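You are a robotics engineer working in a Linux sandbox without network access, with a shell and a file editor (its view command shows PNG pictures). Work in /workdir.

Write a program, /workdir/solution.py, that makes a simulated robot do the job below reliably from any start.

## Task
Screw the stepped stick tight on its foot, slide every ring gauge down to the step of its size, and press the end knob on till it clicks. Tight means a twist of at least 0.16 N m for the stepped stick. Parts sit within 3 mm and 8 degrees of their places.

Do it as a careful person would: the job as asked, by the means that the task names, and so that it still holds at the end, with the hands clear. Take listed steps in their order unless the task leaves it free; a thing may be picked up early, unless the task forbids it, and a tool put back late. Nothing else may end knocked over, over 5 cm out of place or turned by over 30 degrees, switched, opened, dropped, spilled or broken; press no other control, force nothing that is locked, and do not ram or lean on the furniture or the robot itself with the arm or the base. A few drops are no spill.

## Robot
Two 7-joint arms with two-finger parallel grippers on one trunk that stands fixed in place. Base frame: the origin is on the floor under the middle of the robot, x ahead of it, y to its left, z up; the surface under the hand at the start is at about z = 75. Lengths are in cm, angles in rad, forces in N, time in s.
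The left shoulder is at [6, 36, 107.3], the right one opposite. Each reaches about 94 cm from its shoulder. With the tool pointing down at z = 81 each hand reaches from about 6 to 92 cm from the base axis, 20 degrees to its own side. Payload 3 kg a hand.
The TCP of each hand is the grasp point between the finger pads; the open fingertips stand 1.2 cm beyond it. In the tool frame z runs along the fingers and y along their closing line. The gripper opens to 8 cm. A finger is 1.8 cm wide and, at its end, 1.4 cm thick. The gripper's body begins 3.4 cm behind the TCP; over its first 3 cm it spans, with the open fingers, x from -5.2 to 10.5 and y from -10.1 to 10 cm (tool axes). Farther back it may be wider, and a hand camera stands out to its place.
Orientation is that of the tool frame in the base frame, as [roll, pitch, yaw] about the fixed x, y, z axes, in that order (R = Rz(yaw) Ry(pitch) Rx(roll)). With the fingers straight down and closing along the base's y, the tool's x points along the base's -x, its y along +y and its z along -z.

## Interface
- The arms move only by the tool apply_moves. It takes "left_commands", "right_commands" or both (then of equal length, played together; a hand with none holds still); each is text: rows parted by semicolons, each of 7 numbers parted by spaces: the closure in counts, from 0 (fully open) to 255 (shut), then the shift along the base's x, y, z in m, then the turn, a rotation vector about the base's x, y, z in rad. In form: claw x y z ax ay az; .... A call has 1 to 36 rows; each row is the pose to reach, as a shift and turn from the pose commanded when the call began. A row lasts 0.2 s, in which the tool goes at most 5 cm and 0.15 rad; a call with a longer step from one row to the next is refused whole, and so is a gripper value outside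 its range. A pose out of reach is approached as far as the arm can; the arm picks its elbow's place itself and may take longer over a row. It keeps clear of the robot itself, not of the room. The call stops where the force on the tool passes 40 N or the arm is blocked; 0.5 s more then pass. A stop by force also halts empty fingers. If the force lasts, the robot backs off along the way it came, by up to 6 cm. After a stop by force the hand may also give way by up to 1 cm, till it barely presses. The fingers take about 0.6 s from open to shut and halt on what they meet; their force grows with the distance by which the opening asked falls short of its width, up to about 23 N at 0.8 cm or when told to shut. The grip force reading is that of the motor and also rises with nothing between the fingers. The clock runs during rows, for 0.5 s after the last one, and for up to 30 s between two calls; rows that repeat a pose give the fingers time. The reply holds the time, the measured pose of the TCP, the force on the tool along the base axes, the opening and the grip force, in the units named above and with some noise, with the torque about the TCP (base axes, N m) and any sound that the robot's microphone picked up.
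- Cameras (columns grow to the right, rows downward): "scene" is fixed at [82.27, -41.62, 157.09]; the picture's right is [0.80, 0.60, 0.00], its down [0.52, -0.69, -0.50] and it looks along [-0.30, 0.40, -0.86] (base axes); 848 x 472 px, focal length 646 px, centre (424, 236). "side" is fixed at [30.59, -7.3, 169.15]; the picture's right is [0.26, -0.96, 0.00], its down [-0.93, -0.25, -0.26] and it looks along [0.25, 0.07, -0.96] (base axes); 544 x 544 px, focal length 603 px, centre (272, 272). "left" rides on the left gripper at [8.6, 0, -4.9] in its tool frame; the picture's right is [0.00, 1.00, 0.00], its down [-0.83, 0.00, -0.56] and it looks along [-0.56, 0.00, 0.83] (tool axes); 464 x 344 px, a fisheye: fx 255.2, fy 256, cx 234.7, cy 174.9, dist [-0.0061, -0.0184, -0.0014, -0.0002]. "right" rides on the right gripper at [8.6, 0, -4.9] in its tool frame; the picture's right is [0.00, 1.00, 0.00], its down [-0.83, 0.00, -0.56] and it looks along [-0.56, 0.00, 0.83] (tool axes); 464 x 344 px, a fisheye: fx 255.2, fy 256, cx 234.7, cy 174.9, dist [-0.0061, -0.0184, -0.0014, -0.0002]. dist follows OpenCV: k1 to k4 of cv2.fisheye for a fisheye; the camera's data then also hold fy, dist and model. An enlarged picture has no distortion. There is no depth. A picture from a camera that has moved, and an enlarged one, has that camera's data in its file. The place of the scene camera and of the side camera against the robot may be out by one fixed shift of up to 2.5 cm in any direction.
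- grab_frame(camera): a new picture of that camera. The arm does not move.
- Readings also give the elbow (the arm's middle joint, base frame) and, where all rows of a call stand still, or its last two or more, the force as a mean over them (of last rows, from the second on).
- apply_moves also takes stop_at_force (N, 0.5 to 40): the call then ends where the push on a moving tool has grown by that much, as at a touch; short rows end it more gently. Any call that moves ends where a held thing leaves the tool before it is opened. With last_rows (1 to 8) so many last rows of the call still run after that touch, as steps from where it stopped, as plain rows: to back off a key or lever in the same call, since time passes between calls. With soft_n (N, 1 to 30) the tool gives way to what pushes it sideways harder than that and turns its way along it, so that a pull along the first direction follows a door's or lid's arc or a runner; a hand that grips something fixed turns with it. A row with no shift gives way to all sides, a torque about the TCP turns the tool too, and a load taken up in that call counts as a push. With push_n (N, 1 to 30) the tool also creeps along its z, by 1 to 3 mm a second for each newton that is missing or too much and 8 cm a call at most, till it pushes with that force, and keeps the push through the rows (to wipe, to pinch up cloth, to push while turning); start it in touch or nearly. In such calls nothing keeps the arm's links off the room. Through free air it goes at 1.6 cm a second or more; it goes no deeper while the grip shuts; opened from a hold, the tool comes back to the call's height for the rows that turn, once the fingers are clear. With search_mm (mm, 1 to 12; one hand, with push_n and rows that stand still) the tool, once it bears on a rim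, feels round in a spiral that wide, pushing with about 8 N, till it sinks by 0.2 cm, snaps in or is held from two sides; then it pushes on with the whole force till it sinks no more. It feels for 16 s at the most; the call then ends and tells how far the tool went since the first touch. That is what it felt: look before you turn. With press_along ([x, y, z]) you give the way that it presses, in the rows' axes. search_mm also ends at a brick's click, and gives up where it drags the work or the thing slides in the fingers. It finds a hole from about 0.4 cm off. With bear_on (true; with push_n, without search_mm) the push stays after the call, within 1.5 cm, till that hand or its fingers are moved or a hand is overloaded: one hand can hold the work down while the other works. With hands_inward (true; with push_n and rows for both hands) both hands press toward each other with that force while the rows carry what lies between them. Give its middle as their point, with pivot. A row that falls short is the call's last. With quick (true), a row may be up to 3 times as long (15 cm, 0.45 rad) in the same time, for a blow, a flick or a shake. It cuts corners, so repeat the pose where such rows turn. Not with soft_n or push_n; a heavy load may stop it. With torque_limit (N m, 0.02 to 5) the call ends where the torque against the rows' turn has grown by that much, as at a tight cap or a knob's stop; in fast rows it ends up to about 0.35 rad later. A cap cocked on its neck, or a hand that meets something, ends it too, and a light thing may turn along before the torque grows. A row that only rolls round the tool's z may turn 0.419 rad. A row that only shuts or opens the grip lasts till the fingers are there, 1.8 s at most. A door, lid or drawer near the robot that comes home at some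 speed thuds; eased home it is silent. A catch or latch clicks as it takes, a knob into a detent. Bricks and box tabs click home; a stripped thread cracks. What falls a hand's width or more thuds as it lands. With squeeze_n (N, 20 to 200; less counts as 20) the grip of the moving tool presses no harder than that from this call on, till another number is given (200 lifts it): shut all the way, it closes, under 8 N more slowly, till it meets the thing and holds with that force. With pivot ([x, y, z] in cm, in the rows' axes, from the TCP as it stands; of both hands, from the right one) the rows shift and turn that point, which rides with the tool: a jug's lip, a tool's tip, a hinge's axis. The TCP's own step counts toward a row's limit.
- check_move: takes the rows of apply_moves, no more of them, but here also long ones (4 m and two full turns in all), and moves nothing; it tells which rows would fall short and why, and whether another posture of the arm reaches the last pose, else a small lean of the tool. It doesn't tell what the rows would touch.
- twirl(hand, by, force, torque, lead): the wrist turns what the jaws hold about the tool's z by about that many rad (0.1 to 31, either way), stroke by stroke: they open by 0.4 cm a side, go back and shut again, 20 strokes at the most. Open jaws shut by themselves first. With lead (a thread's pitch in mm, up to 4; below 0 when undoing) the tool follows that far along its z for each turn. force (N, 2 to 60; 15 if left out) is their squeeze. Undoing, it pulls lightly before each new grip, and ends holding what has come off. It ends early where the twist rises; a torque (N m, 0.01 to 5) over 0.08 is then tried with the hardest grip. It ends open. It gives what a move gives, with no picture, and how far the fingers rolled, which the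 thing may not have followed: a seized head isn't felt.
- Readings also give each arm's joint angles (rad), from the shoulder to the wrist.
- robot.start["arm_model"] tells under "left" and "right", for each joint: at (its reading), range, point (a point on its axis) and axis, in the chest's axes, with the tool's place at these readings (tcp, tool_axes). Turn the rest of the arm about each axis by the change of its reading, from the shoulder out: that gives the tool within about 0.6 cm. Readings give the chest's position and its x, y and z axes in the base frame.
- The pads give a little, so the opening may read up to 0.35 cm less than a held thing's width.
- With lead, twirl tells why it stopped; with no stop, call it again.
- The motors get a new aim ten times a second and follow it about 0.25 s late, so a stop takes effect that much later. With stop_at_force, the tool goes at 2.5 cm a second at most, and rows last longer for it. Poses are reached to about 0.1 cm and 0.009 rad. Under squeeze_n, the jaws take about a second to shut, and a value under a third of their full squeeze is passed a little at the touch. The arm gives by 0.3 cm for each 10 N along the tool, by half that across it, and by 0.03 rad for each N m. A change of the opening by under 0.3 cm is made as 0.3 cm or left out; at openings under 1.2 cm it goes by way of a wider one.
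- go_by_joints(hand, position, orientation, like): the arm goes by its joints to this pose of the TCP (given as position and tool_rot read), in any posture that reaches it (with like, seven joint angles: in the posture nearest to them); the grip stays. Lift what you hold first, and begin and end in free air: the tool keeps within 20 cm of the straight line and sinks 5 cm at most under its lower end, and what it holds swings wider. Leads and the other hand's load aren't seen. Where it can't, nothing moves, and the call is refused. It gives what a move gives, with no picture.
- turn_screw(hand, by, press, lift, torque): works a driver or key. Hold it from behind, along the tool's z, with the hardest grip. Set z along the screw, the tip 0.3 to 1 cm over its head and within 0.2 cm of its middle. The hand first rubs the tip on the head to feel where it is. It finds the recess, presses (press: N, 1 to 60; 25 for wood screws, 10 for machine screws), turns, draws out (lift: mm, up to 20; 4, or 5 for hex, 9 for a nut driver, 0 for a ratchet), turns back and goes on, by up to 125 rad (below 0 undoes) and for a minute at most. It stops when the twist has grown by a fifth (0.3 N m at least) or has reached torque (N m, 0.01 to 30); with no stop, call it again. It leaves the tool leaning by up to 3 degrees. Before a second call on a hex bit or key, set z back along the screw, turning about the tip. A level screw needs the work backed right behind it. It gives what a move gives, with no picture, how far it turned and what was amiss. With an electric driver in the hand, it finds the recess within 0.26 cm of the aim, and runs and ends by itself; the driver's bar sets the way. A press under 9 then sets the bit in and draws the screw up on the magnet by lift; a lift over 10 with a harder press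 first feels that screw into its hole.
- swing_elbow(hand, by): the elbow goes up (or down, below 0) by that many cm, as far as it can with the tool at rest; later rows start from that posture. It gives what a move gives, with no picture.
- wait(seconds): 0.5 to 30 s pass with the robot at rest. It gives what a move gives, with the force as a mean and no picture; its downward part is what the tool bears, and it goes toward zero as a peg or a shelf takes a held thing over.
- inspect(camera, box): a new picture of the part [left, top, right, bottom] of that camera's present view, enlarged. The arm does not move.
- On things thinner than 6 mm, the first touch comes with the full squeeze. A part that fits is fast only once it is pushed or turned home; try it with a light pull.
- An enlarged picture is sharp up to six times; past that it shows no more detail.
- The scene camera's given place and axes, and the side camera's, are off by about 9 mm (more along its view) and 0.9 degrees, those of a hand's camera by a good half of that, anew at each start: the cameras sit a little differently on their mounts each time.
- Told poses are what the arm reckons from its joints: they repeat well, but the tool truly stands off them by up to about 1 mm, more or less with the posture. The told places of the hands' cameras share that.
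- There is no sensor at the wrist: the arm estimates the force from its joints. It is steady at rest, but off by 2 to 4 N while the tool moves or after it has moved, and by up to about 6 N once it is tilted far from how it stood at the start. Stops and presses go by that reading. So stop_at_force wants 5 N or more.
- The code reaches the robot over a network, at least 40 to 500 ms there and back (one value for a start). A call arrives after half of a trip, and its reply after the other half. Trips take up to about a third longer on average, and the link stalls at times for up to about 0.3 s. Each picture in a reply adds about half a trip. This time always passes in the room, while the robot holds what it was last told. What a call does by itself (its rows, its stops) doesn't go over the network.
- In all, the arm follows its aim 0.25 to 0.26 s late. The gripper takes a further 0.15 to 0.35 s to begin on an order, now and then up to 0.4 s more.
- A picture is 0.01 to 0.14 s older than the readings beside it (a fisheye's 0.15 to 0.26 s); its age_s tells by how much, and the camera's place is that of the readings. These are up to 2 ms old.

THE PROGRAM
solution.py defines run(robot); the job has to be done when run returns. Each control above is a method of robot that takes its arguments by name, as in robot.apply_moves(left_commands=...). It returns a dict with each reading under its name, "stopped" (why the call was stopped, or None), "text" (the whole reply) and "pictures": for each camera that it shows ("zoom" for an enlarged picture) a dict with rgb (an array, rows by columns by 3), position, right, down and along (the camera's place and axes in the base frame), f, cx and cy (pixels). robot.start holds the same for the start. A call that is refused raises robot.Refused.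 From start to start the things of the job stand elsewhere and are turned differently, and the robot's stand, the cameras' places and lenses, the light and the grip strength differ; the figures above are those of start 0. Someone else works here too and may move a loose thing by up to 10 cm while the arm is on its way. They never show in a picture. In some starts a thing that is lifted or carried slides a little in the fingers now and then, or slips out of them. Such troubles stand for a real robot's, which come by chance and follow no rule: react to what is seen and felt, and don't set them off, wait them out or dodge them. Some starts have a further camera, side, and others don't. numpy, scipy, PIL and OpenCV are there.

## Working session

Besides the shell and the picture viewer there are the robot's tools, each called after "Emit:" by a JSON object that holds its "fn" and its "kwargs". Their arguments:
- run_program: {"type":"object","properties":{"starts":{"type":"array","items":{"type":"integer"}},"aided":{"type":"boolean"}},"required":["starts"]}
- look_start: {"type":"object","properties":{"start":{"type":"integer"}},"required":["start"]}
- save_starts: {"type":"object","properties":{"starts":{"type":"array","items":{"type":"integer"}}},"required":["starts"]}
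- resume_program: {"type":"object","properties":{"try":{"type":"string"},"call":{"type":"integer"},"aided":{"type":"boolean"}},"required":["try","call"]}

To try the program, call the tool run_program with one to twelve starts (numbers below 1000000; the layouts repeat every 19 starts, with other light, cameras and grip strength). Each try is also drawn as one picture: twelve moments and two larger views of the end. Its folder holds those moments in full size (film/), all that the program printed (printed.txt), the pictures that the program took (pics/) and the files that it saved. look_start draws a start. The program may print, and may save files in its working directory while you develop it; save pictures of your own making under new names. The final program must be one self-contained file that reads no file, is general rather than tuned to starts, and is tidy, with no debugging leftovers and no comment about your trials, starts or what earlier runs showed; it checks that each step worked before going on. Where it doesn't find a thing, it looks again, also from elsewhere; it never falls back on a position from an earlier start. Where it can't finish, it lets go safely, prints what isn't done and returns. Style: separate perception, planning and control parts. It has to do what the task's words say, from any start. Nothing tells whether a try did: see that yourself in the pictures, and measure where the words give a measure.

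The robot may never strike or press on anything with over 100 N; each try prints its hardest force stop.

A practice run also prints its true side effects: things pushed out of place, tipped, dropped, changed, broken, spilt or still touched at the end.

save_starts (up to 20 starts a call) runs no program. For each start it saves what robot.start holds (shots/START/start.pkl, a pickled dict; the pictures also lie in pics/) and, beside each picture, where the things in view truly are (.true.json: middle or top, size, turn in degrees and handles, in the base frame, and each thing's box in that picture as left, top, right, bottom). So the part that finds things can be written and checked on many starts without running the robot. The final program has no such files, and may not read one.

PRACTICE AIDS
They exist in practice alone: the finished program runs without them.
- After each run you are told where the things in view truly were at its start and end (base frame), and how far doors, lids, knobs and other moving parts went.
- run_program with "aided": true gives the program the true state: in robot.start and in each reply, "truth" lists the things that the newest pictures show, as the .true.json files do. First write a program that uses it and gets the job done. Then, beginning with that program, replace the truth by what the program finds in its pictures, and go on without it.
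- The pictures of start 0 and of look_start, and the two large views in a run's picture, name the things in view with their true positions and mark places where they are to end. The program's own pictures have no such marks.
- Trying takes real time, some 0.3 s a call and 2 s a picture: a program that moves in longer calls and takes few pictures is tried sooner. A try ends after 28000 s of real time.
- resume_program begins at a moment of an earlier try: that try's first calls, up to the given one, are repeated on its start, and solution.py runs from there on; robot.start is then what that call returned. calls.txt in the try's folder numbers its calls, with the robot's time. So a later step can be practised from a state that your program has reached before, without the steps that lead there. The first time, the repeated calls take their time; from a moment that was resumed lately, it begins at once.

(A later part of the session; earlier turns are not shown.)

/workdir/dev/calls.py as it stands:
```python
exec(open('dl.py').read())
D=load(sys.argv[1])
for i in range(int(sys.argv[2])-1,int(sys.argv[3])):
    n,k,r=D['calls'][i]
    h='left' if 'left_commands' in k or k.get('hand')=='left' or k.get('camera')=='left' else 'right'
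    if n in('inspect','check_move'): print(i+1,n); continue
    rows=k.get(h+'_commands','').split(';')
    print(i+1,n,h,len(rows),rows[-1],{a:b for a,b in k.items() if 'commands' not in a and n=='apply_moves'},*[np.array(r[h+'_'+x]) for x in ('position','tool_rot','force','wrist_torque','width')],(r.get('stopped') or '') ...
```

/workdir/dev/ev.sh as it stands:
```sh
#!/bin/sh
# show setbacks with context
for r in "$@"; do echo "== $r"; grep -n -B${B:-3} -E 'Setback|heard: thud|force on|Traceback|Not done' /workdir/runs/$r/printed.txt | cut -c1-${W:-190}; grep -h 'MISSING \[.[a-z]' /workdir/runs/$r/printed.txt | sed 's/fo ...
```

Emit:
{"fn": "run_program", "kwargs": {"starts": [45,46,47,50], "aided": true}}

```text
start 45: the program ran to its end; ended at 1381 s after 693 calls; force stops 0; side effects: none; picture: runs/032_start45/film.png
truly, at the start (base frame, cm): blue ring gauge middle [71.7, 12.6, 75.4], turned 51.0 degrees; orange ring gauge middle [48.4, 0.7, 75.4], turned 58.0 degrees; green ring gauge middle [52.2, 13.1, 75.4], turned 25.0 degrees; purple ring gauge middle [73.2, -6.9, 76.1], turned -59.0 degrees; yellow ring gauge middle [57.4, 14.8, 75.4], turned -48.0 degrees; red ring gauge middle [56.5, 1.6, 75.4], turned 24.0 degrees; teal ring gauge middle [57.1, -16.0, 76.4], turned 95.0 degrees; stepped stick middle [68.2, 28.4, 76.7], turned 151.0 degrees; end knob middle [75.1, 0.1, 75.9], turned 75.0 degrees; stick board middle [64.1, 23.5, 76.0], turned -96.0 degrees; crucible middle [64.6, 43.3, 76.8], turned -80.0 degrees; crucible carriage middle [55.0, 43.0, 75.9], turned -93.0 degrees; plaster flask middle [64.5, 52.0, 78.3], turned -90.0 degrees; gauge board middle [64.4, -10.9, 75.8], turned -92.0 degrees; flask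 cradle middle [55.0, 51.5, 76.3], turned -86.0 degrees; flask chock middle [64.5, 52.0, 76.2], turned -90.0 degrees
truly, at the end (base frame, cm): blue ring gauge middle [65.5, 6.5, 78.9], turned 141.0 degrees; orange ring gauge middle [65.5, 6.5, 80.4], turned 54.0 degrees; green ring gauge middle [65.5, 6.5, 82.0], turned 7.0 degrees; purple ring gauge middle [65.5, 6.5, 83.6], turned -49.0 degrees; yellow ring gauge middle [65.5, 6.5, 85.2], turned 20.0 degrees; red ring gauge middle [65.5, 6.5, 86.8], turned 14.0 degrees; teal ring gauge middle [65.5, 6.5, 88.4], turned -15.0 degrees; stepped stick middle [65.5, 6.5, 83.6], turned -11.0 degrees; end knob middle [71.4, 4.2, 75.9], turned -6.0 degrees; crucible carriage middle [55.0, 43.0, 75.9], turned -93.0 degrees
#424    find_on_stick p117 end kn 0.10 over -0.58 err[-5.91  2.28 14.12] tilt 0/98
  959 #455    read_scene p135 foot [65.49  6.47 75.  ] end  [71.4  4.2 76. ] 99 MISSING []
  959 #455 put_on_knob 
  959 #455 put_aside end knob
Setback: the hand has no room to take the end knob.
  959 #455 recover 
  979 #458 survey 
  988 #463    find_on_stick p136 end kn 0.11 over -0.59 err[-5.91  2.27 14.11] tilt 0/98
 1028 #494    read_scene p154 foot [65.49  6.47 75.  ] end  [71.4  4.2 76. ] 99 MISSING []
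 1028 #494 put_on_knob 
 1028 #494 put_aside end knob
Setback: the hand has no room to take the end knob.
 1028 #494 recover 
 1047 #497 survey 
 1053 #501    find_on_stick p155 end kn 0.08 over -0.70 err[-5.91  2.27 14.  ] tilt 0/98
 1090 #532    read_scene p173 foot [65.49  6.47 75.  ] end  [71.4  4.2 76. ] 99 MISSING []
 1090 #532 put_on_knob 
 1090 #532 put_aside end knob
Setback: the hand has no room to take the end knob.
 1090 #532 recover 
 1108 #535 survey 
 1115 #539    find_on_stick p174 end kn 0.03 over -0.33 err[-5.91  2.27 14.37] tilt 0/98
 1153 #569    read_scene p192 foot [65.49  6.47 75.  ] end  [71.4  4.2 76. ] 99 MISSING []
 1153 #569 put_on_knob 
 1153 #569 put_aside end knob
Setback: the hand has no room to take the end knob.
 1153 #569 recover 
 1172 #572 survey 
 1181 #576    find_on_stick p193 end kn 0.14 over -0.48 err[-5.92  2.28 14.22] tilt 0/98
 1219 #606    read_scene p211 foot [65.49  6.47 75.  ] end  [71.4  4.3 76. ] 99 MISSING []
 1219 #606 put_on_knob 
 1219 #606 put_aside end knob
Setback: the hand has no room to take the end knob.
 1219 #606 recover 
 1237 #609 survey 
 1247 #614    find_on_stick p212 end kn 0.21 over -0.43 err[-5.91  2.26 14.27] tilt 0/98
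 1287 #645    read_scene p230 foot [65.49  6.47 75.  ] end  [71.4  4.2 76. ] 99 MISSING []
 1287 #645 put_on_knob 
 1287 #645 put_aside end knob
Setback: the hand has no room to take the end knob.
 1287 #645 recover 
 1304 #648 survey 
 1310 #652    find_on_stick p231 end kn 0.08 over -0.59 err[-5.91  2.27 14.11] tilt 0/98
 1325 #667 take_posture right [ 0.64 -0.32 -0.3 ] -> [ 0.38 -0.31 -0.06] at [ 56. -21. 115.]
 1349 #684    read_scene p249 foot [65.49  6.47 75.  ] end  [71.4  4.2 76. ] 99 MISSING []
 1349 #684 put_on_knob 
 1349 #684 put_aside end knob
Setback: the hand has no room to take the end knob.
 1349 #684 recover 
 1368 #687 recover 
Not done: putting on the end knob, pressing the end knob till it clicks.
 1381 #693 END pics 250 cpu 189 elbow ymax 41 ymin -40 zmin 115

start 46: the program ran to its end; ended at 1100 s after 450 calls; force stops 0; side effects: none; picture: runs/032_start46/film.png
truly, at the start (base frame, cm): blue ring gauge middle [73.1, -27.4, 75.4], turned 6.0 degrees; orange ring gauge middle [76.0, 0.3, 75.4], turned -138.0 degrees; green ring gauge middle [54.0, -3.2, 75.4], turned -10.0 degrees; purple ring gauge middle [48.9, -27.2, 75.4], turned 62.0 degrees; yellow ring gauge middle [51.5, -9.4, 75.4], turned -133.0 degrees; red ring gauge middle [61.5, -31.3, 75.4], turned -23.0 degrees; teal ring gauge middle [73.4, 14.9, 75.4], turned -24.0 degrees; stepped stick middle [60.3, 16.0, 76.2], turned 49.0 degrees; end knob middle [49.9, 8.9, 76.9], turned 40.0 degrees; crucible middle [64.6, 38.3, 76.8], turned -80.0 degrees; crucible carriage middle [55.0, 38.0, 75.9], turned -93.0 degrees; plaster flask middle [64.5, 47.0, 78.3], turned -90.0 degrees; stick board middle [54.9, 9.5, 76.0], turned -119.0 degrees;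 flask chock middle [64.5, 47.0, 76.2], turned -90.0 degrees; flask cradle middle [55.0, 46.5, 76.3], turned -86.0 degrees; gauge board middle [63.5, -15.5, 75.8], turned -90.0 degrees
truly, at the end (base frame, cm): blue ring gauge middle [65.5, 1.5, 78.9], turned -45.0 degrees; orange ring gauge middle [65.5, 1.5, 80.4], turned -74.0 degrees; green ring gauge middle [65.5, 1.5, 82.0], turned 10.0 degrees; purple ring gauge middle [65.5, 1.5, 83.6], turned 22.0 degrees; yellow ring gauge middle [65.5, 1.5, 85.2], turned -96.0 degrees; red ring gauge middle [65.5, 1.5, 86.8], turned -53.0 degrees; teal ring gauge middle [65.5, 1.5, 88.4], turned -55.0 degrees; stepped stick middle [65.5, 1.5, 83.6], turned -75.0 degrees; end knob middle [65.5, 1.5, 90.6], turned 21.0 degrees; crucible carriage middle [55.0, 38.0, 75.9], turned -93.0 degrees
2.2] over 1.48
  854 #340    find_on_stick p103 yellow 0.90 over 0.01 err[ 0.03 -0.    0.06] tilt 2/1
  854 #340 slide_on_ring red ring gauge
  868 #345    find_again p104 red ri 0.90 moved[-0.03 -0.08  0.  ] tilt 0.0 err[ 0.02 -0.05  0.05] tilt 0/0
  875 #348    take right h50 t38 c1.4 w1.82 z76.59
  894 #355    find_in_hand p105 red ri 0.76 moved[-0.03  0.03 -0.02] tilt 0.9 err[-0.02 -0.06  0.01] tilt 1/0
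  894 #355    axis_as_seen p105 [ 0.   -0.03  0.  ]
  900 #357      down 3.86 of 5.26 TOUCH F [1.3 0.2 0.9] over 1.48
  910 #362    find_on_stick p106 red ri 0.71 over 0.03 err[ 0.04 -0.01  0.08] tilt 1/1
  910 #362 slide_on_ring teal ring gauge
  915 #364 take_posture right [ 1.26  0.17 -0.91] -> [0.29 0.1  0.08] at [ 59. -13. 100.]
  933 #371    find_again p107 teal r 0.78 moved[-0.06  0.05  0.  ] tilt 0.0 err[-0.04 -0.    0.05] tilt 0/0
  940 #374    take left h10 t38 c1.4 w1.65 z76.56
  948 #379    find_in_hand p108 teal r 0.68 moved[-0.04  0.14 -0.05] tilt 0.6 err[-0.02  0.03 -0.07] tilt 1/0
  948 #379    axis_as_seen p108 [-0.03  0.    0.  ]
  953 #381      down 3.71 of 3.67  F [-1.4  2.5 -1.1] over 0.04
  964 #386    find_on_stick p109 teal r 0.89 over 0.00 err[ 0.02 -0.02  0.05] tilt 0/1
  964 #386 put_on_knob 
Setback: the end knob is not to be seen.
  964 #386 recover 
  969 #389 survey 
  974 #393    find_on_stick p110 end kn 0.18 over 1.28 err[15.63 -7.41 14.98] tilt 0/0
 1023 #423    read_scene p127 foot [65.53  1.49 75.  ] end  [49.9  8.9 77. ] 0 MISSING []
 1023 #423 put_on_knob 
 1057 #431    find_again p128 end kn 0.70 moved[ 0.04 -0.03  0.  ] tilt 0.0 err[0.01 0.01 0.05] tilt 0/0
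 1065 #434    take left h-1 t0 c0.1 w1.79 z77.46
 1073 #439    find_in_hand p129 end kn 0.79 moved[-0.05  0.05 -0.02] tilt 0.3 err[-0.1   0.07  0.01] tilt 0/0
 1073 #439    axis_as_seen p129 [-0.02  0.04  0.  ]
 1077 #441      down 0.80 of 0.83  F [-0.2  1.6 -2.4] over 1.28
 1080 #442     apply_moves stopped in row 2 (left hand): it sank and bears again, or is held from two sides; the commanded pose is now the measured one ['heard: snap']
 1080 #442    feel_down ['the left tool went since the first touch: [-0.11, 0.06, -0.8]', 'stopped in row 2 (left hand): it sank and bears again, or is held from two sides; the commanded pose is now the measured one']
 1092 #447    find_on_stick p130 end kn 0.76 over 0.04 err[ 0.03 -0.02  0.04] tilt 0/0
Done: the stick is tight, and the rings and the knob are on.
 1100 #450 END pics 131 cpu 88 elbow ymax 46 ymin -44 zmin 113

start 47: the program ran to its end; ended at 778 s after 367 calls; force stops 0; side effects: none; picture: runs/032_start47/film.png
truly, at the start (base frame, cm): blue ring gauge middle [57.8, 10.9, 75.4], turned 10.0 degrees; orange ring gauge middle [46.7, 14.9, 75.4], turned 23.0 degrees; green ring gauge middle [62.6, -13.3, 76.4], turned 179.0 degrees; purple ring gauge middle [47.0, -12.6, 75.4], turned -149.0 degrees; yellow ring gauge middle [75.1, 9.9, 75.4], turned 127.0 degrees; red ring gauge middle [69.7, 6.1, 76.4], turned 162.0 degrees; teal ring gauge middle [73.7, -13.2, 76.4], turned 113.0 degrees; stepped stick middle [68.1, 30.3, 76.7], turned 102.0 degrees; end knob middle [46.0, 2.0, 75.9], turned 0.0 degrees; gauge board middle [68.8, -10.5, 75.8], turned -98.0 degrees; stick board middle [68.6, 24.4, 76.0], turned -70.0 degrees; crucible carriage middle [55.0, 43.0, 75.9], turned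 -93.0 degrees; crucible middle [64.6, 43.3, 76.8], turned -80.0 degrees; flask cradle middle [55.0, 51.5, 76.3], turned -86.0 degrees; plaster flask middle [64.5, 52.0, 78.3], turned -90.0 degrees; flask chock middle [64.5, 52.0, 76.2], turned -90.0 degrees
truly, at the end (base frame, cm): blue ring gauge middle [65.5, 6.5, 78.9], turned -3.0 degrees; orange ring gauge middle [65.5, 6.5, 80.4], turned 20.0 degrees; green ring gauge middle [65.5, 6.5, 82.0], turned 126.0 degrees; purple ring gauge middle [65.5, 6.5, 83.6], turned -110.0 degrees; yellow ring gauge middle [65.5, 6.5, 85.2], turned 81.0 degrees; red ring gauge middle [65.5, 6.5, 86.8], turned -124.0 degrees; teal ring gauge middle [65.5, 6.5, 88.4], turned -166.0 degrees; stepped stick middle [65.5, 6.5, 83.6], turned 151.0 degrees; end knob middle [65.5, 6.5, 90.6], turned 1.0 degrees; crucible carriage middle [55.0, 43.0, 75.9], turned -93.0 degrees
ng gauge
  611 #282    find_again p75 yellow 0.97 moved[-0.02 -0.03  0.  ] tilt 0.0 err[0.01 0.05 0.05] tilt 0/0
  616 #285    take left h30 t12 c2.6 w2.02 z76.54
  623 #290    find_in_hand p76 yellow 0.78 moved[-0.15  0.01 -0.05] tilt 1.8 err[-0.08  0.04 -0.01] tilt 2/0
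  623 #290    axis_as_seen p76 [-0.03  0.    0.  ]
  628 #292      down 5.45 of 5.90 TOUCH F [-1.4 -0.6  0.1] over 1.40
  637 #297    find_on_stick p77 yellow 0.90 over 0.03 err[-0.01 -0.01  0.08] tilt 2/1
  637 #297 slide_on_ring red ring gauge
  649 #302    find_again p78 red ri 0.89 moved[-0.07  0.03  0.  ] tilt 0.0 err[-0.05  0.    0.05] tilt 0/0
  654 #305    take left h-70 t38 c1.4 w1.86 z76.57
  669 #311    find_in_hand p79 red ri 0.77 moved[ 0.   -0.01 -0.06] tilt 0.7 err[-0.04 -0.03 -0.07] tilt 1/0
  669 #311    axis_as_seen p79 [-0.02 -0.01  0.  ]
  674 #313      down 3.78 of 5.20 TOUCH F [-3.1 -0.6  1.3] over 1.50
  683 #318    find_on_stick p80 red ri 0.74 over 0.03 err[-0.02 -0.01  0.08] tilt 2/1
  683 #318 slide_on_ring teal ring gauge
  698 #325    find_again p81 teal r 0.72 moved[-0.11 -0.04  0.  ] tilt 0.0 err[0.03 0.07 0.05] tilt 0/0
  703 #328    take right h-60 t38 c1.5 w1.63 z77.62
  712 #333    find_in_hand p82 teal r 0.83 moved[-0.15 -0.07 -0.06] tilt 0.8 err[-0.16 -0.01 -0.07] tilt 1/0
  712 #333    axis_as_seen p82 [-0.07 -0.04  0.  ]
  716 #335      down 3.58 of 3.58  F [-0.7  0.3 -1.9] over 0.08
  725 #340    find_on_stick p83 teal r 0.91 over 0.00 err[-0.01  0.01  0.05] tilt 1/1
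  725 #340 put_on_knob 
  743 #348    find_again p84 end kn 0.84 moved[-0.06  0.07  0.  ] tilt 0.0 err[-0.01 -0.04  0.05] tilt 0/0
  750 #351    take left h-20 t-0 c0.4 w1.73 z76.40
  756 #356    find_in_hand p85 end kn 0.62 moved[-0.1   0.07 -0.03] tilt 0.5 err[-0.16  0.01 -0.01] tilt 0/0
  756 #356    axis_as_seen p85 [-0.06  0.01  0.  ]
  759 #358      down 0.87 of 0.82  F [-0.9  0.5  1.3] over 1.20
  763 #359     apply_moves stopped in row 2 (left hand): it sank and bears again, or is held from two sides; the commanded pose is now the measured one ['heard: snap']
  763 #359    feel_down ['the left tool went since the first touch: [-0.15, 0.13, -0.87]', 'stopped in row 2 (left hand): it sank and bears again, or is held from two sides; the commanded pose is now the measured one']
  772 #364    find_on_stick p86 end kn 0.57 over 0.05 err[ 0.01 -0.    0.05] tilt 0/0
Done: the stick is tight, and the rings and the knob are on.
  778 #367 END pics 87 cpu 51 elbow ymax 43 ymin -40 zmin 118

start 50: the program ran to its end; ended at 902 s after 427 calls; force stops 0; side effects: none; picture: runs/032_start50/film.png
truly, at the start (base frame, cm): blue ring gauge middle [66.5, 6.3, 76.1], turned 175.0 degrees; orange ring gauge middle [50.0, 3.4, 75.4], turned 65.0 degrees; green ring gauge middle [59.2, 9.4, 75.4], turned 53.0 degrees; purple ring gauge middle [75.6, 0.2, 75.4], turned -164.0 degrees; yellow ring gauge middle [75.6, 6.7, 75.4], turned -48.0 degrees; red ring gauge middle [78.3, -13.9, 76.0], turned -149.0 degrees; teal ring gauge middle [47.2, -11.8, 75.4], turned -96.0 degrees; stepped stick middle [58.5, -9.0, 76.2], turned 39.0 degrees; end knob middle [52.7, 17.4, 75.9], turned 46.0 degrees; crucible carriage middle [55.0, 38.0, 75.9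], turned -93.0 degrees; crucible middle [64.6, 38.3, 76.8], turned -80.0 degrees; flask cradle middle [55.0, 46.5, 76.3], turned -86.0 degrees; plaster flask middle [64.5, 47.0, 78.3], turned -90.0 degrees; stick board middle [63.5, 18.5, 76.0], turned -90.0 degrees; flask chock middle [64.5, 47.0, 76.2], turned -90.0 degrees; gauge board middle [68.7, -20.2, 75.8], turned -99.0 degrees
truly, at the end (base frame, cm): blue ring gauge middle [65.5, 1.5, 78.9], turned 128.0 degrees; orange ring gauge middle [65.5, 1.5, 80.4], turned 55.0 degrees; green ring gauge middle [65.5, 1.5, 82.0], turned 33.0 degrees; purple ring gauge middle [65.5, 1.5, 83.6], turned 95.0 degrees; yellow ring gauge middle [65.5, 1.5, 85.2], turned -59.0 degrees; red ring gauge middle [65.5, 1.5, 86.8], turned -168.0 degrees; teal ring gauge middle [65.5, 1.5, 88.4], turned -56.0 degrees; stepped stick middle [65.5, 1.5, 83.6], turned -169.0 degrees; end knob middle [65.5, 1.5, 90.6], turned 46.0 degrees; crucible carriage middle [55.0, 38.0, 75.9], turned -93.0 degrees
108.]
  739 #344    find_again p107 yellow 0.93 moved[-0.03 -0.1   0.  ] tilt 0.0 err[0.04 0.06 0.05] tilt 0/0
  745 #347    take left h-10 t24 c1.9 w2.03 z76.58
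  751 #352    find_in_hand p108 yellow 0.81 moved[-0.07 -0.02  0.  ] tilt 1.4 err[-0.01 -0.02 -0.03] tilt 1/0
  751 #352    axis_as_seen p108 [-0.02 -0.03  0.  ]
  757 #354      down 6.16 of 6.13  F [-0.3 -1.  -4.3] over 0.76
  766 #359    find_on_stick p109 yellow 0.90 over -0.01 err[0.04 0.03 0.04] tilt 2/1
  766 #359 slide_on_ring red ring gauge
  783 #366    find_again p110 red ri 0.85 moved[-0.14 -0.05  0.05] tilt 41.0 err[ 0.05  0.05 -0.03] tilt 41/43
  789 #369    take right h18 t72 c1.9 w1.82 z76.82
  796 #374    find_in_hand p111 red ri 0.94 moved[-0.05 -0.    0.  ] tilt 3.5 err[ 0.02  0.03 -0.01] tilt 3/3
  796 #374    axis_as_seen p111 [-0.07 -0.01  0.  ]
  801 #376      down 5.11 of 5.17  F [-0.6 -0.5 -1.5] over 0.14
  812 #381    find_on_stick p112 red ri 0.82 over -0.02 err[0.01 0.04 0.03] tilt 1/0
  812 #381 slide_on_ring teal ring gauge
  820 #385    find_again p113 teal r 0.79 moved[ 0.08 -0.01  0.  ] tilt 0.0 err[0.08 0.02 0.05] tilt 0/0
  826 #388    take right h-20 t38 c1.4 w1.61 z76.60
  833 #393    find_in_hand p114 teal r 0.78 moved[-0.02  0.08  0.11] tilt 1.4 err[ 0.01 -0.01  0.07] tilt 1/0
  833 #393    axis_as_seen p114 [-0.02 -0.03  0.  ]
  838 #395      down 3.51 of 3.57  F [ 0.1  0.1 -0.1] over 0.14
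  847 #400    find_on_stick p115 teal r 0.85 over -0.02 err[0.03 0.04 0.03] tilt 2/1
  847 #400 put_on_knob 
  866 #408    find_again p116 end kn 0.83 moved[ 0.11 -0.12  0.  ] tilt 0.0 err[0.05 0.01 0.05] tilt 0/0
  873 #411    take left h-20 t-0 c0.0 w1.73 z76.49
  880 #416    find_in_hand p117 end kn 0.73 moved[-0.12  0.   -0.04] tilt 0.4 err[-0.07  0.08 -0.07] tilt 0/0
  880 #416    axis_as_seen p117 [-0.02 -0.02  0.  ]
  882 #418      down 0.71 of 0.73  F [-2.4  0.3 -1.3] over 1.27
  886 #419     apply_moves stopped in row 2 (left hand): it sank and bears again, or is held from two sides; the commanded pose is now the measured one ['heard: snap']
  886 #419    feel_down ['the left tool went since the first touch: [-0.08, 0.08, -0.78]', 'stopped in row 2 (left hand): it sank and bears again, or is held from two sides; the commanded pose is now the measured one']
  895 #424    find_on_stick p118 end kn 0.71 over -0.02 err[ 0.03  0.03 -0.02] tilt 0/0
Done: the stick is tight, and the rings and the knob are on.
  902 #427 END pics 119 cpu 72 elbow ymax 52 ymin -45 zmin 106
```

```bash
cd /workdir/dev; ./ev.sh 032_start46 032_start47 032_start50; sed -n 1,200p ../runs/032_start45/printed.txt | cut -c1-200 | grep -n -i -E 'end kn|knob|Setback|survey|put_aside|read_scene' | head -30
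```

```text
== 032_start46
32-  520 #193    find_on_stick p60 blue r 0.81 over 0.04 err[ 0.02 -0.   -0.01] tilt 2/0
33-  520 #193 slide_on_ring orange ring gauge
34-  538 #200    find_again p61 orange 0.00 moved[0. 0. 0.] tilt 0.0 err[-5.87 -0.33  0.05] tilt 0/0
35:Setback: the orange ring gauge is not where it was.
--
83-  953 #381      down 3.71 of 3.67  F [-1.4  2.5 -1.1] over 0.04
84-  964 #386    find_on_stick p109 teal r 0.89 over 0.00 err[ 0.02 -0.02  0.05] tilt 0/1
85-  964 #386 put_on_knob 
86:Setback: the end knob is not to be seen.
  163 #105    read_scene p46 MISSING ['end knob']
  611 #250    read_scene p91 MISSING ['end knob']
 1100 #450 END pics 131 cpu 88 elbow ymax 46 ymin -44 zmin 113
== 032_start47
  778 #367 END pics 87 cpu 51 elbow ymax 43 ymin -40 zmin 118
== 032_start50
54-  578 #257 slide_on_ring purple ring gauge
55-  582 #259 take_posture left [0.16 0.56 0.29] -> [-0.16  0.66  0.65] at [68.  6. 90.]
56-  590 #263    find_again p72 purple 0.00 moved[0. 0. 0.] tilt 0.0 err[5.86 7.86 0.05] tilt 0/0
57:Setback: the purple ring gauge is not where it was.
  902 #427 END pics 119 cpu 72 elbow ymax 52 ymin -45 zmin 106
1:    0 #0 survey 
5:  134 #105    read_scene p47 foot [65.49  6.47 75.  ] step [68.2 28.4 76.6] 90; blue [71.7 12.7 75.4] 0; oran [48.4  0.6 75.4] 0; gree [52.2 13.1 75.4] 0; purp [73.2 -6.9 76.1] 36; yell [57.3 14.8 75.
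7:  134 #105 put_aside stepped stick
40:Setback: the blue ring gauge does not go down to its step.
42:  524 #218 survey 
44:  573 #267    read_scene p96 foot [65.49  6.47 75.  ] oran [48.4  0.6 75.4] 0; gree [52.2 13.1 75.4] 0; purp [73.2 -6.9 76.1] 36; yell [57.4 14.8 75.4] 0; red  [56.5  1.6 75.4] 0; teal [ 57.1 -16.   7
93:  891 #407 put_on_knob 
94:  897 #411    find_again p116 end kn 0.83 moved[-0.07 -0.01  0.  ] tilt 0.0 err[0.   0.06 0.05] tilt 0/0
97:Setback: the right arm was stopped: stopped in row 15 (right hand): the held thing left the tool; the commanded pose is now the measured one.
99:  913 #420 survey 
100:  919 #424    find_on_stick p117 end kn 0.10 over -0.58 err[-5.91  2.28 14.12] tilt 0/98
101:  959 #455    read_scene p135 foot [65.49  6.47 75.  ] end  [71.4  4.2 76. ] 99 MISSING []
102:  959 #455 put_on_knob 
103:  959 #455 put_aside end knob
104:Setback: the hand has no room to take the end knob.
106:  979 #458 survey 
107:  988 #463    find_on_stick p136 end kn 0.11 over -0.59 err[-5.91  2.27 14.11] tilt 0/98
108: 1028 #494    read_scene p154 foot [65.49  6.47 75.  ] end  [71.4  4.2 76. ] 99 MISSING []
109: 1028 #494 put_on_knob 
110: 1028 #494 put_aside end knob
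111:Setback: the hand has no room to take the end knob.
113: 1047 #497 survey 
114: 1053 #501    find_on_stick p155 end kn 0.08 over -0.70 err[-5.91  2.27 14.  ] tilt 0/98
115: 1090 #532    read_scene p173 foot [65.49  6.47 75.  ] end  [71.4  4.2 76. ] 99 MISSING []
116: 1090 #532 put_on_knob 
117: 1090 #532 put_aside end knob
118:Setback: the hand has no room to take the end knob.
120: 1108 #535 survey 
121: 1115 #539    find_on_stick p174 end kn 0.03 over -0.33 err[-5.91  2.27 14.37] tilt 0/98
122: 1153 #569    read_scene p192 foot [65.49  6.47 75.  ] end  [71.4  4.2 76. ] 99 MISSING []
```

```bash
cd /workdir/dev; sed -n '28,45p;92,101p' ../runs/032_start45/printed.txt | cut -c1-220; python3 calls.py 032_start45 408 421 | cut -c1-260;  python3 calls.py 032_start45 190 218 | cut -c1-220
```

```text
  436 #181 slide_on_ring blue ring gauge
  454 #188    find_again p60 blue r 0.78 moved[ 0.01 -0.13  0.  ] tilt 0.0 err[ 0.04 -0.07  0.05] tilt 0/0
  461 #191    take left h-70 t38 c1.4 w2.86 z76.66
  476 #197    find_in_hand p61 blue r 0.81 moved[-0.09 -0.03 -0.07] tilt 1.5 err[-0.1  -0.07 -0.12] tilt 2/0
  476 #197    axis_as_seen p61 [-0.02 -0.03  0.  ]
  485 #199      down 11.69 of 11.68  F [0.4 0.  2.4] over 1.57
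  495 #204    find_on_stick p62 blue r 0.70 over 1.07 err[ 0.01 -0.03  0.12] tilt 5/9
  495 #204 slide_on_ring blue ring gauge
  495 #204 lead_down blue ring gauge
  508 #208      down 11.40 of 11.33  F [-0.1 -0.8  3.5] 
  511 #210      down -0.01 of -0.00  F [-0.1 -1.   3.5] 
  520 #215    find_on_stick p63 blue r 0.80 over 1.00 err[ 0.01 -0.03  0.05] tilt 7/9
Setback: the blue ring gauge does not go down to its step.
  520 #215 recover 
  524 #218 survey 
  529 #222    find_on_stick p64 blue r 0.80 over 1.17 err[ 0.01 -0.01  0.22] tilt 7/9
  573 #267    read_scene p96 foot [65.49  6.47 75.  ] oran [48.4  0.6 75.4] 0; gree [52.2 13.1 75.4] 0; purp [73.2 -6.9 76.1] 36; yell [57.4 14.8 75.4] 0; red  [56.5  1.6 75.4] 0; teal [ 57.1 -16.   76.4] 0; end  [75.2  
  573 #267 slide_on_ring blue ring gauge
  891 #407    find_on_stick p115 teal r 0.95 over -0.02 err[-0.04 -0.02  0.03] tilt 2/1
  891 #407 put_on_knob 
  897 #411    find_again p116 end kn 0.83 moved[-0.07 -0.01  0.  ] tilt 0.0 err[0.   0.06 0.05] tilt 0/0
  904 #414    take right h-110 t-14 c1.9 w1.77 z76.77
  909 #417     apply_moves stopped in row 15 (right hand): the held thing left the tool; the commanded pose is now the measured one ['heard: thud']
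Setback: the right arm was stopped: stopped in row 15 (right hand): the held thing left the tool; the commanded pose is now the measured one.
  909 #417 recover 
  913 #420 survey 
  919 #424    find_on_stick p117 end kn 0.10 over -0.58 err[-5.91  2.28 14.12] tilt 0/98
  959 #455    read_scene p135 foot [65.49  6.47 75.  ] end  [71.4  4.2 76. ] 99 MISSING []
408 check_move
409 apply_moves right 12 128 0.10614 -0.00293 -0.12577 -0.10138 0.02651 -0.17587 {} [75.02 -0.15 81.4 ] [-3.14  0.24 -1.92] [-1.1 -1.   0.8] [ 0.06 -0.07  0.07] 3.94 
410 apply_moves right 3 156 0.00000 0.00000 0.00000 0.00000 0.00000 0.00000 {} [75.01 -0.15 81.4 ] [-3.14  0.24 -1.93] [-1.  -0.9  0.9] [ 0.11 -0.06  0.11] 3.14 
411 inspect
412 apply_moves right 3 156 -0.00020 0.00002 -0.02617 0.00367 0.00030 0.00752 {} [74.91 -0.19 78.82] [-3.14  0.25 -1.92] [-0.3 -0.1  0.6] [-0.05 -0.08  0.  ] 3.14 
413 apply_moves right 10 156 0.00080 0.00042 -0.02037 -0.00037 0.00384 -0.00099 {'stop_at_force': 7} [75.04 -0.18 76.78] [ 3.14  0.25 -1.92] [-0.5  0.5  1.7] [-0.15 -0.08  0.03] 3.14 
414 apply_moves right 3 255 0.00000 0.00000 0.00000 0.00000 0.00000 0.00000 {} [75.04 -0.18 76.77] [ 3.14  0.25 -1.92] [-0.5  0.5  1.6] [-0.14 -0.08  0.03] 1.77 
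415 apply_moves right 4 255 0.00000 0.00000 0.02000 0.00000 -0.00000 0.00000 {} [75.06 -0.11 78.76] [ 3.14  0.25 -1.92] [-0.7  0.  -1.2] [ 0.02 -0.05 -0.07] 1.77 
416 check_move
417 apply_moves right 26 255 -0.09197 0.06599 0.15310 0.00000 0.00000 1.74259 {} [70.4   3.21 95.17] [ 3.14  0.15 -1.04] [0.7 0.  0.6] [ 0.   -0.09 -0.02] 0.0 stopped in row 15 (right hand): the held
418 wait right 1  {} [70.41  3.2  95.17] [ 3.14  0.15 -1.04] [0.7 0.  0.6] [ 0.01 -0.08 -0.02] 0.0 
419 apply_moves right 3 156 0.00000 0.00000 0.00000 0.00000 0.00000 0.00000 {} [70.41  3.2  95.17] [ 3.14  0.15 -1.04] [0.7 0.  0.6] [ 0.   -0.08 -0.01] 3.1 
420 apply_moves right 2 156 0.00000 0.00000 0.01830 -0.00000 0.00000 -0.00000 {} [70.37  3.2  97.  ] [ 3.14  0.15 -1.04] [-0.3 -0.3  0.4] [ 0.02 -0.13  0.  ] 3.1 
421 check_move
190 apply_moves left 11 123 -0.00029 0.00074 -0.02022 -0.00507 -0.00134 0.00191 {'stop_at_force': 7} [71.7  12.54 76.66] [-3.14 -0.67 -1.22] [1.4 0.8 3.1] [0.19 0.24 0.01] 4.01 
191 apply_moves left 3 255 0.00000 0.00000 0.00000 0.00000 0.00000 0.00000 {} [71.7  12.54 76.66] [-3.14 -0.67 -1.22] [1.6 0.7 3.2] [0.18 0.26 0.01] 2.86 
192 apply_moves left 4 255 0.00000 0.00000 0.02000 -0.00000 0.00000 -0.00000 {} [71.71 12.52 78.63] [-3.14 -0.67 -1.22] [-0.5 -1.1  2.3] [0.29 0.06 0.11] 2.86 
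193 check_move
194 apply_moves left 30 255 -0.03395 -0.03303 0.15397 1.03286 -1.16714 -2.29936 {} [68.33  9.25 93.95] [2.98 0.49 2.38] [-0.7 -2.   2. ] [0.23 0.03 0.23] 2.86 
195 apply_moves left 25 255 -0.02888 -0.02828 0.00010 1.39389 -0.20762 -1.89329 {} [65.43  6.4  94.06] [-3.14 -0.67  0.17] [0.7 0.2 1.4] [0.06 0.05 0.27] 2.86 
196 wait right 1  {} [ 41.99 -35.99 117.97] [-3.14  0.   -3.14] [-1.7  0.2 -0.5] [ 0.02 -0.3   0.  ] 5.03 
197 inspect
198 apply_moves left 3 255 0.00041 0.00005 -0.00626 0.01195 -0.02368 -0.00000 {} [65.44  6.39 93.39] [-3.13 -0.69  0.17] [-0.1 -0.2  2. ] [ 0.11 -0.07  0.22] 2.86 
199 apply_moves left 31 255 0.00000 0.00000 -0.11675 0.00000 0.00000 -0.00000 {'stop_at_force': 8} [65.53  6.42 81.7 ] [-3.13 -0.69  0.17] [0.4 0.  2.4] [-0.05  0.11  0.2 ] 2.78 
200 apply_moves left 3 123 0.00000 0.00000 0.00000 0.00000 0.00000 0.00000 {} [65.53  6.43 81.71] [-3.13 -0.69  0.17] [0.5 0.  2.4] [-0.04  0.09  0.2 ] 4.18 
201 check_move
202 apply_moves left 28 123 -0.01203 0.06367 0.12308 -0.94671 0.65000 1.41758 {} [64.29 12.77 94.03] [3.14 0.35 1.74] [ 1.9 -1.3  2.8] [ 0.36 -0.03  0.04] 4.18 
203 apply_moves left 3 123 0.00000 0.00000 0.00000 0.00000 0.00000 0.00000 {} [64.28 12.77 94.03] [3.14 0.35 1.74] [ 1.9 -1.2  2.9] [ 0.35 -0.02  0.05] 4.18 
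204 inspect
205 check_move
206 apply_moves left 25 123 0.01203 -0.06324 -0.00980 0.91307 -0.64283 -1.41666 {} [65.51  6.5  93.08] [ 3.14 -0.67  0.17] [-0.5 -0.4  4. ] [0.03 0.14 0.15] 4.18 
207 apply_moves left 3 123 0.00000 0.00000 0.00000 0.00000 0.00000 0.00000 {} [65.51  6.5  93.09] [ 3.14 -0.67  0.17] [-0.6 -0.5  3.9] [0.02 0.12 0.16] 4.18 
208 apply_moves left 24 123 0.00000 0.00000 -0.11332 -0.00000 0.00000 -0.00000 {'stop_at_force': 8} [65.49  6.43 81.69] [ 3.14 -0.67  0.17] [-0.1 -0.8  3.5] [0.13 0.15 0.3 ] 4.18 
209 apply_moves left 3 255 0.00000 0.00000 0.00000 0.00000 0.00000 0.00000 {} [65.49  6.43 81.69] [ 3.14 -0.67  0.17] [-0.1 -0.9  3.5] [0.14 0.17 0.3 ] 2.72 
210 apply_moves left 2 255 0.00000 0.00000 0.00000 -0.00000 0.00000 -0.00000 {'stop_at_force': 12} [65.49  6.43 81.7 ] [ 3.14 -0.67  0.17] [-0.1 -1.   3.5] [0.15 0.15 0.3 ] 2.72 
211 apply_moves left 3 123 0.00000 0.00000 0.00000 0.00000 0.00000 0.00000 {} [65.49  6.43 81.7 ] [ 3.14 -0.67  0.17] [ 0.  -0.9  3.5] [0.15 0.16 0.31] 4.12 
212 check_move
213 apply_moves left 28 123 -0.01163 0.06367 0.12318 -0.91640 0.64354 1.42330 {} [64.33 12.8  94.03] [-3.14  0.35  1.75] [0.5 0.9 1.1] [-0.03 -0.05 -0.01] 4.12 
214 apply_moves left 3 123 0.00000 0.00000 0.00000 0.00000 0.00000 0.00000 {} [64.33 12.8  94.03] [-3.14  0.35  1.75] [0.4 0.9 1.1] [-0.05 -0.05  0.01] 4.12 
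215 inspect
216 wait right 1  {} [ 41.99 -35.99 117.97] [-3.14  0.   -3.14] [-0.8 -0.2  0.3] [ 0.01 -0.19 -0.02] 5.03 
217 apply_moves left 3 123 0.00000 0.00000 0.00000 0.00000 0.00000 0.00000 {} [64.33 12.8  94.03] [-3.14  0.35  1.75] [0.4 0.8 1.1] [-0.03 -0.05  0.01] 4.12 
218 apply_moves left 3 123 0.00000 0.00000 0.02970 -0.00000 -0.00000 0.00000 {} [64.34 12.82 96.97] [-3.14  0.35  1.75] [-0.6  0.5  2.5] [ 0.25 -0.16  0.  ] 4.12 
```

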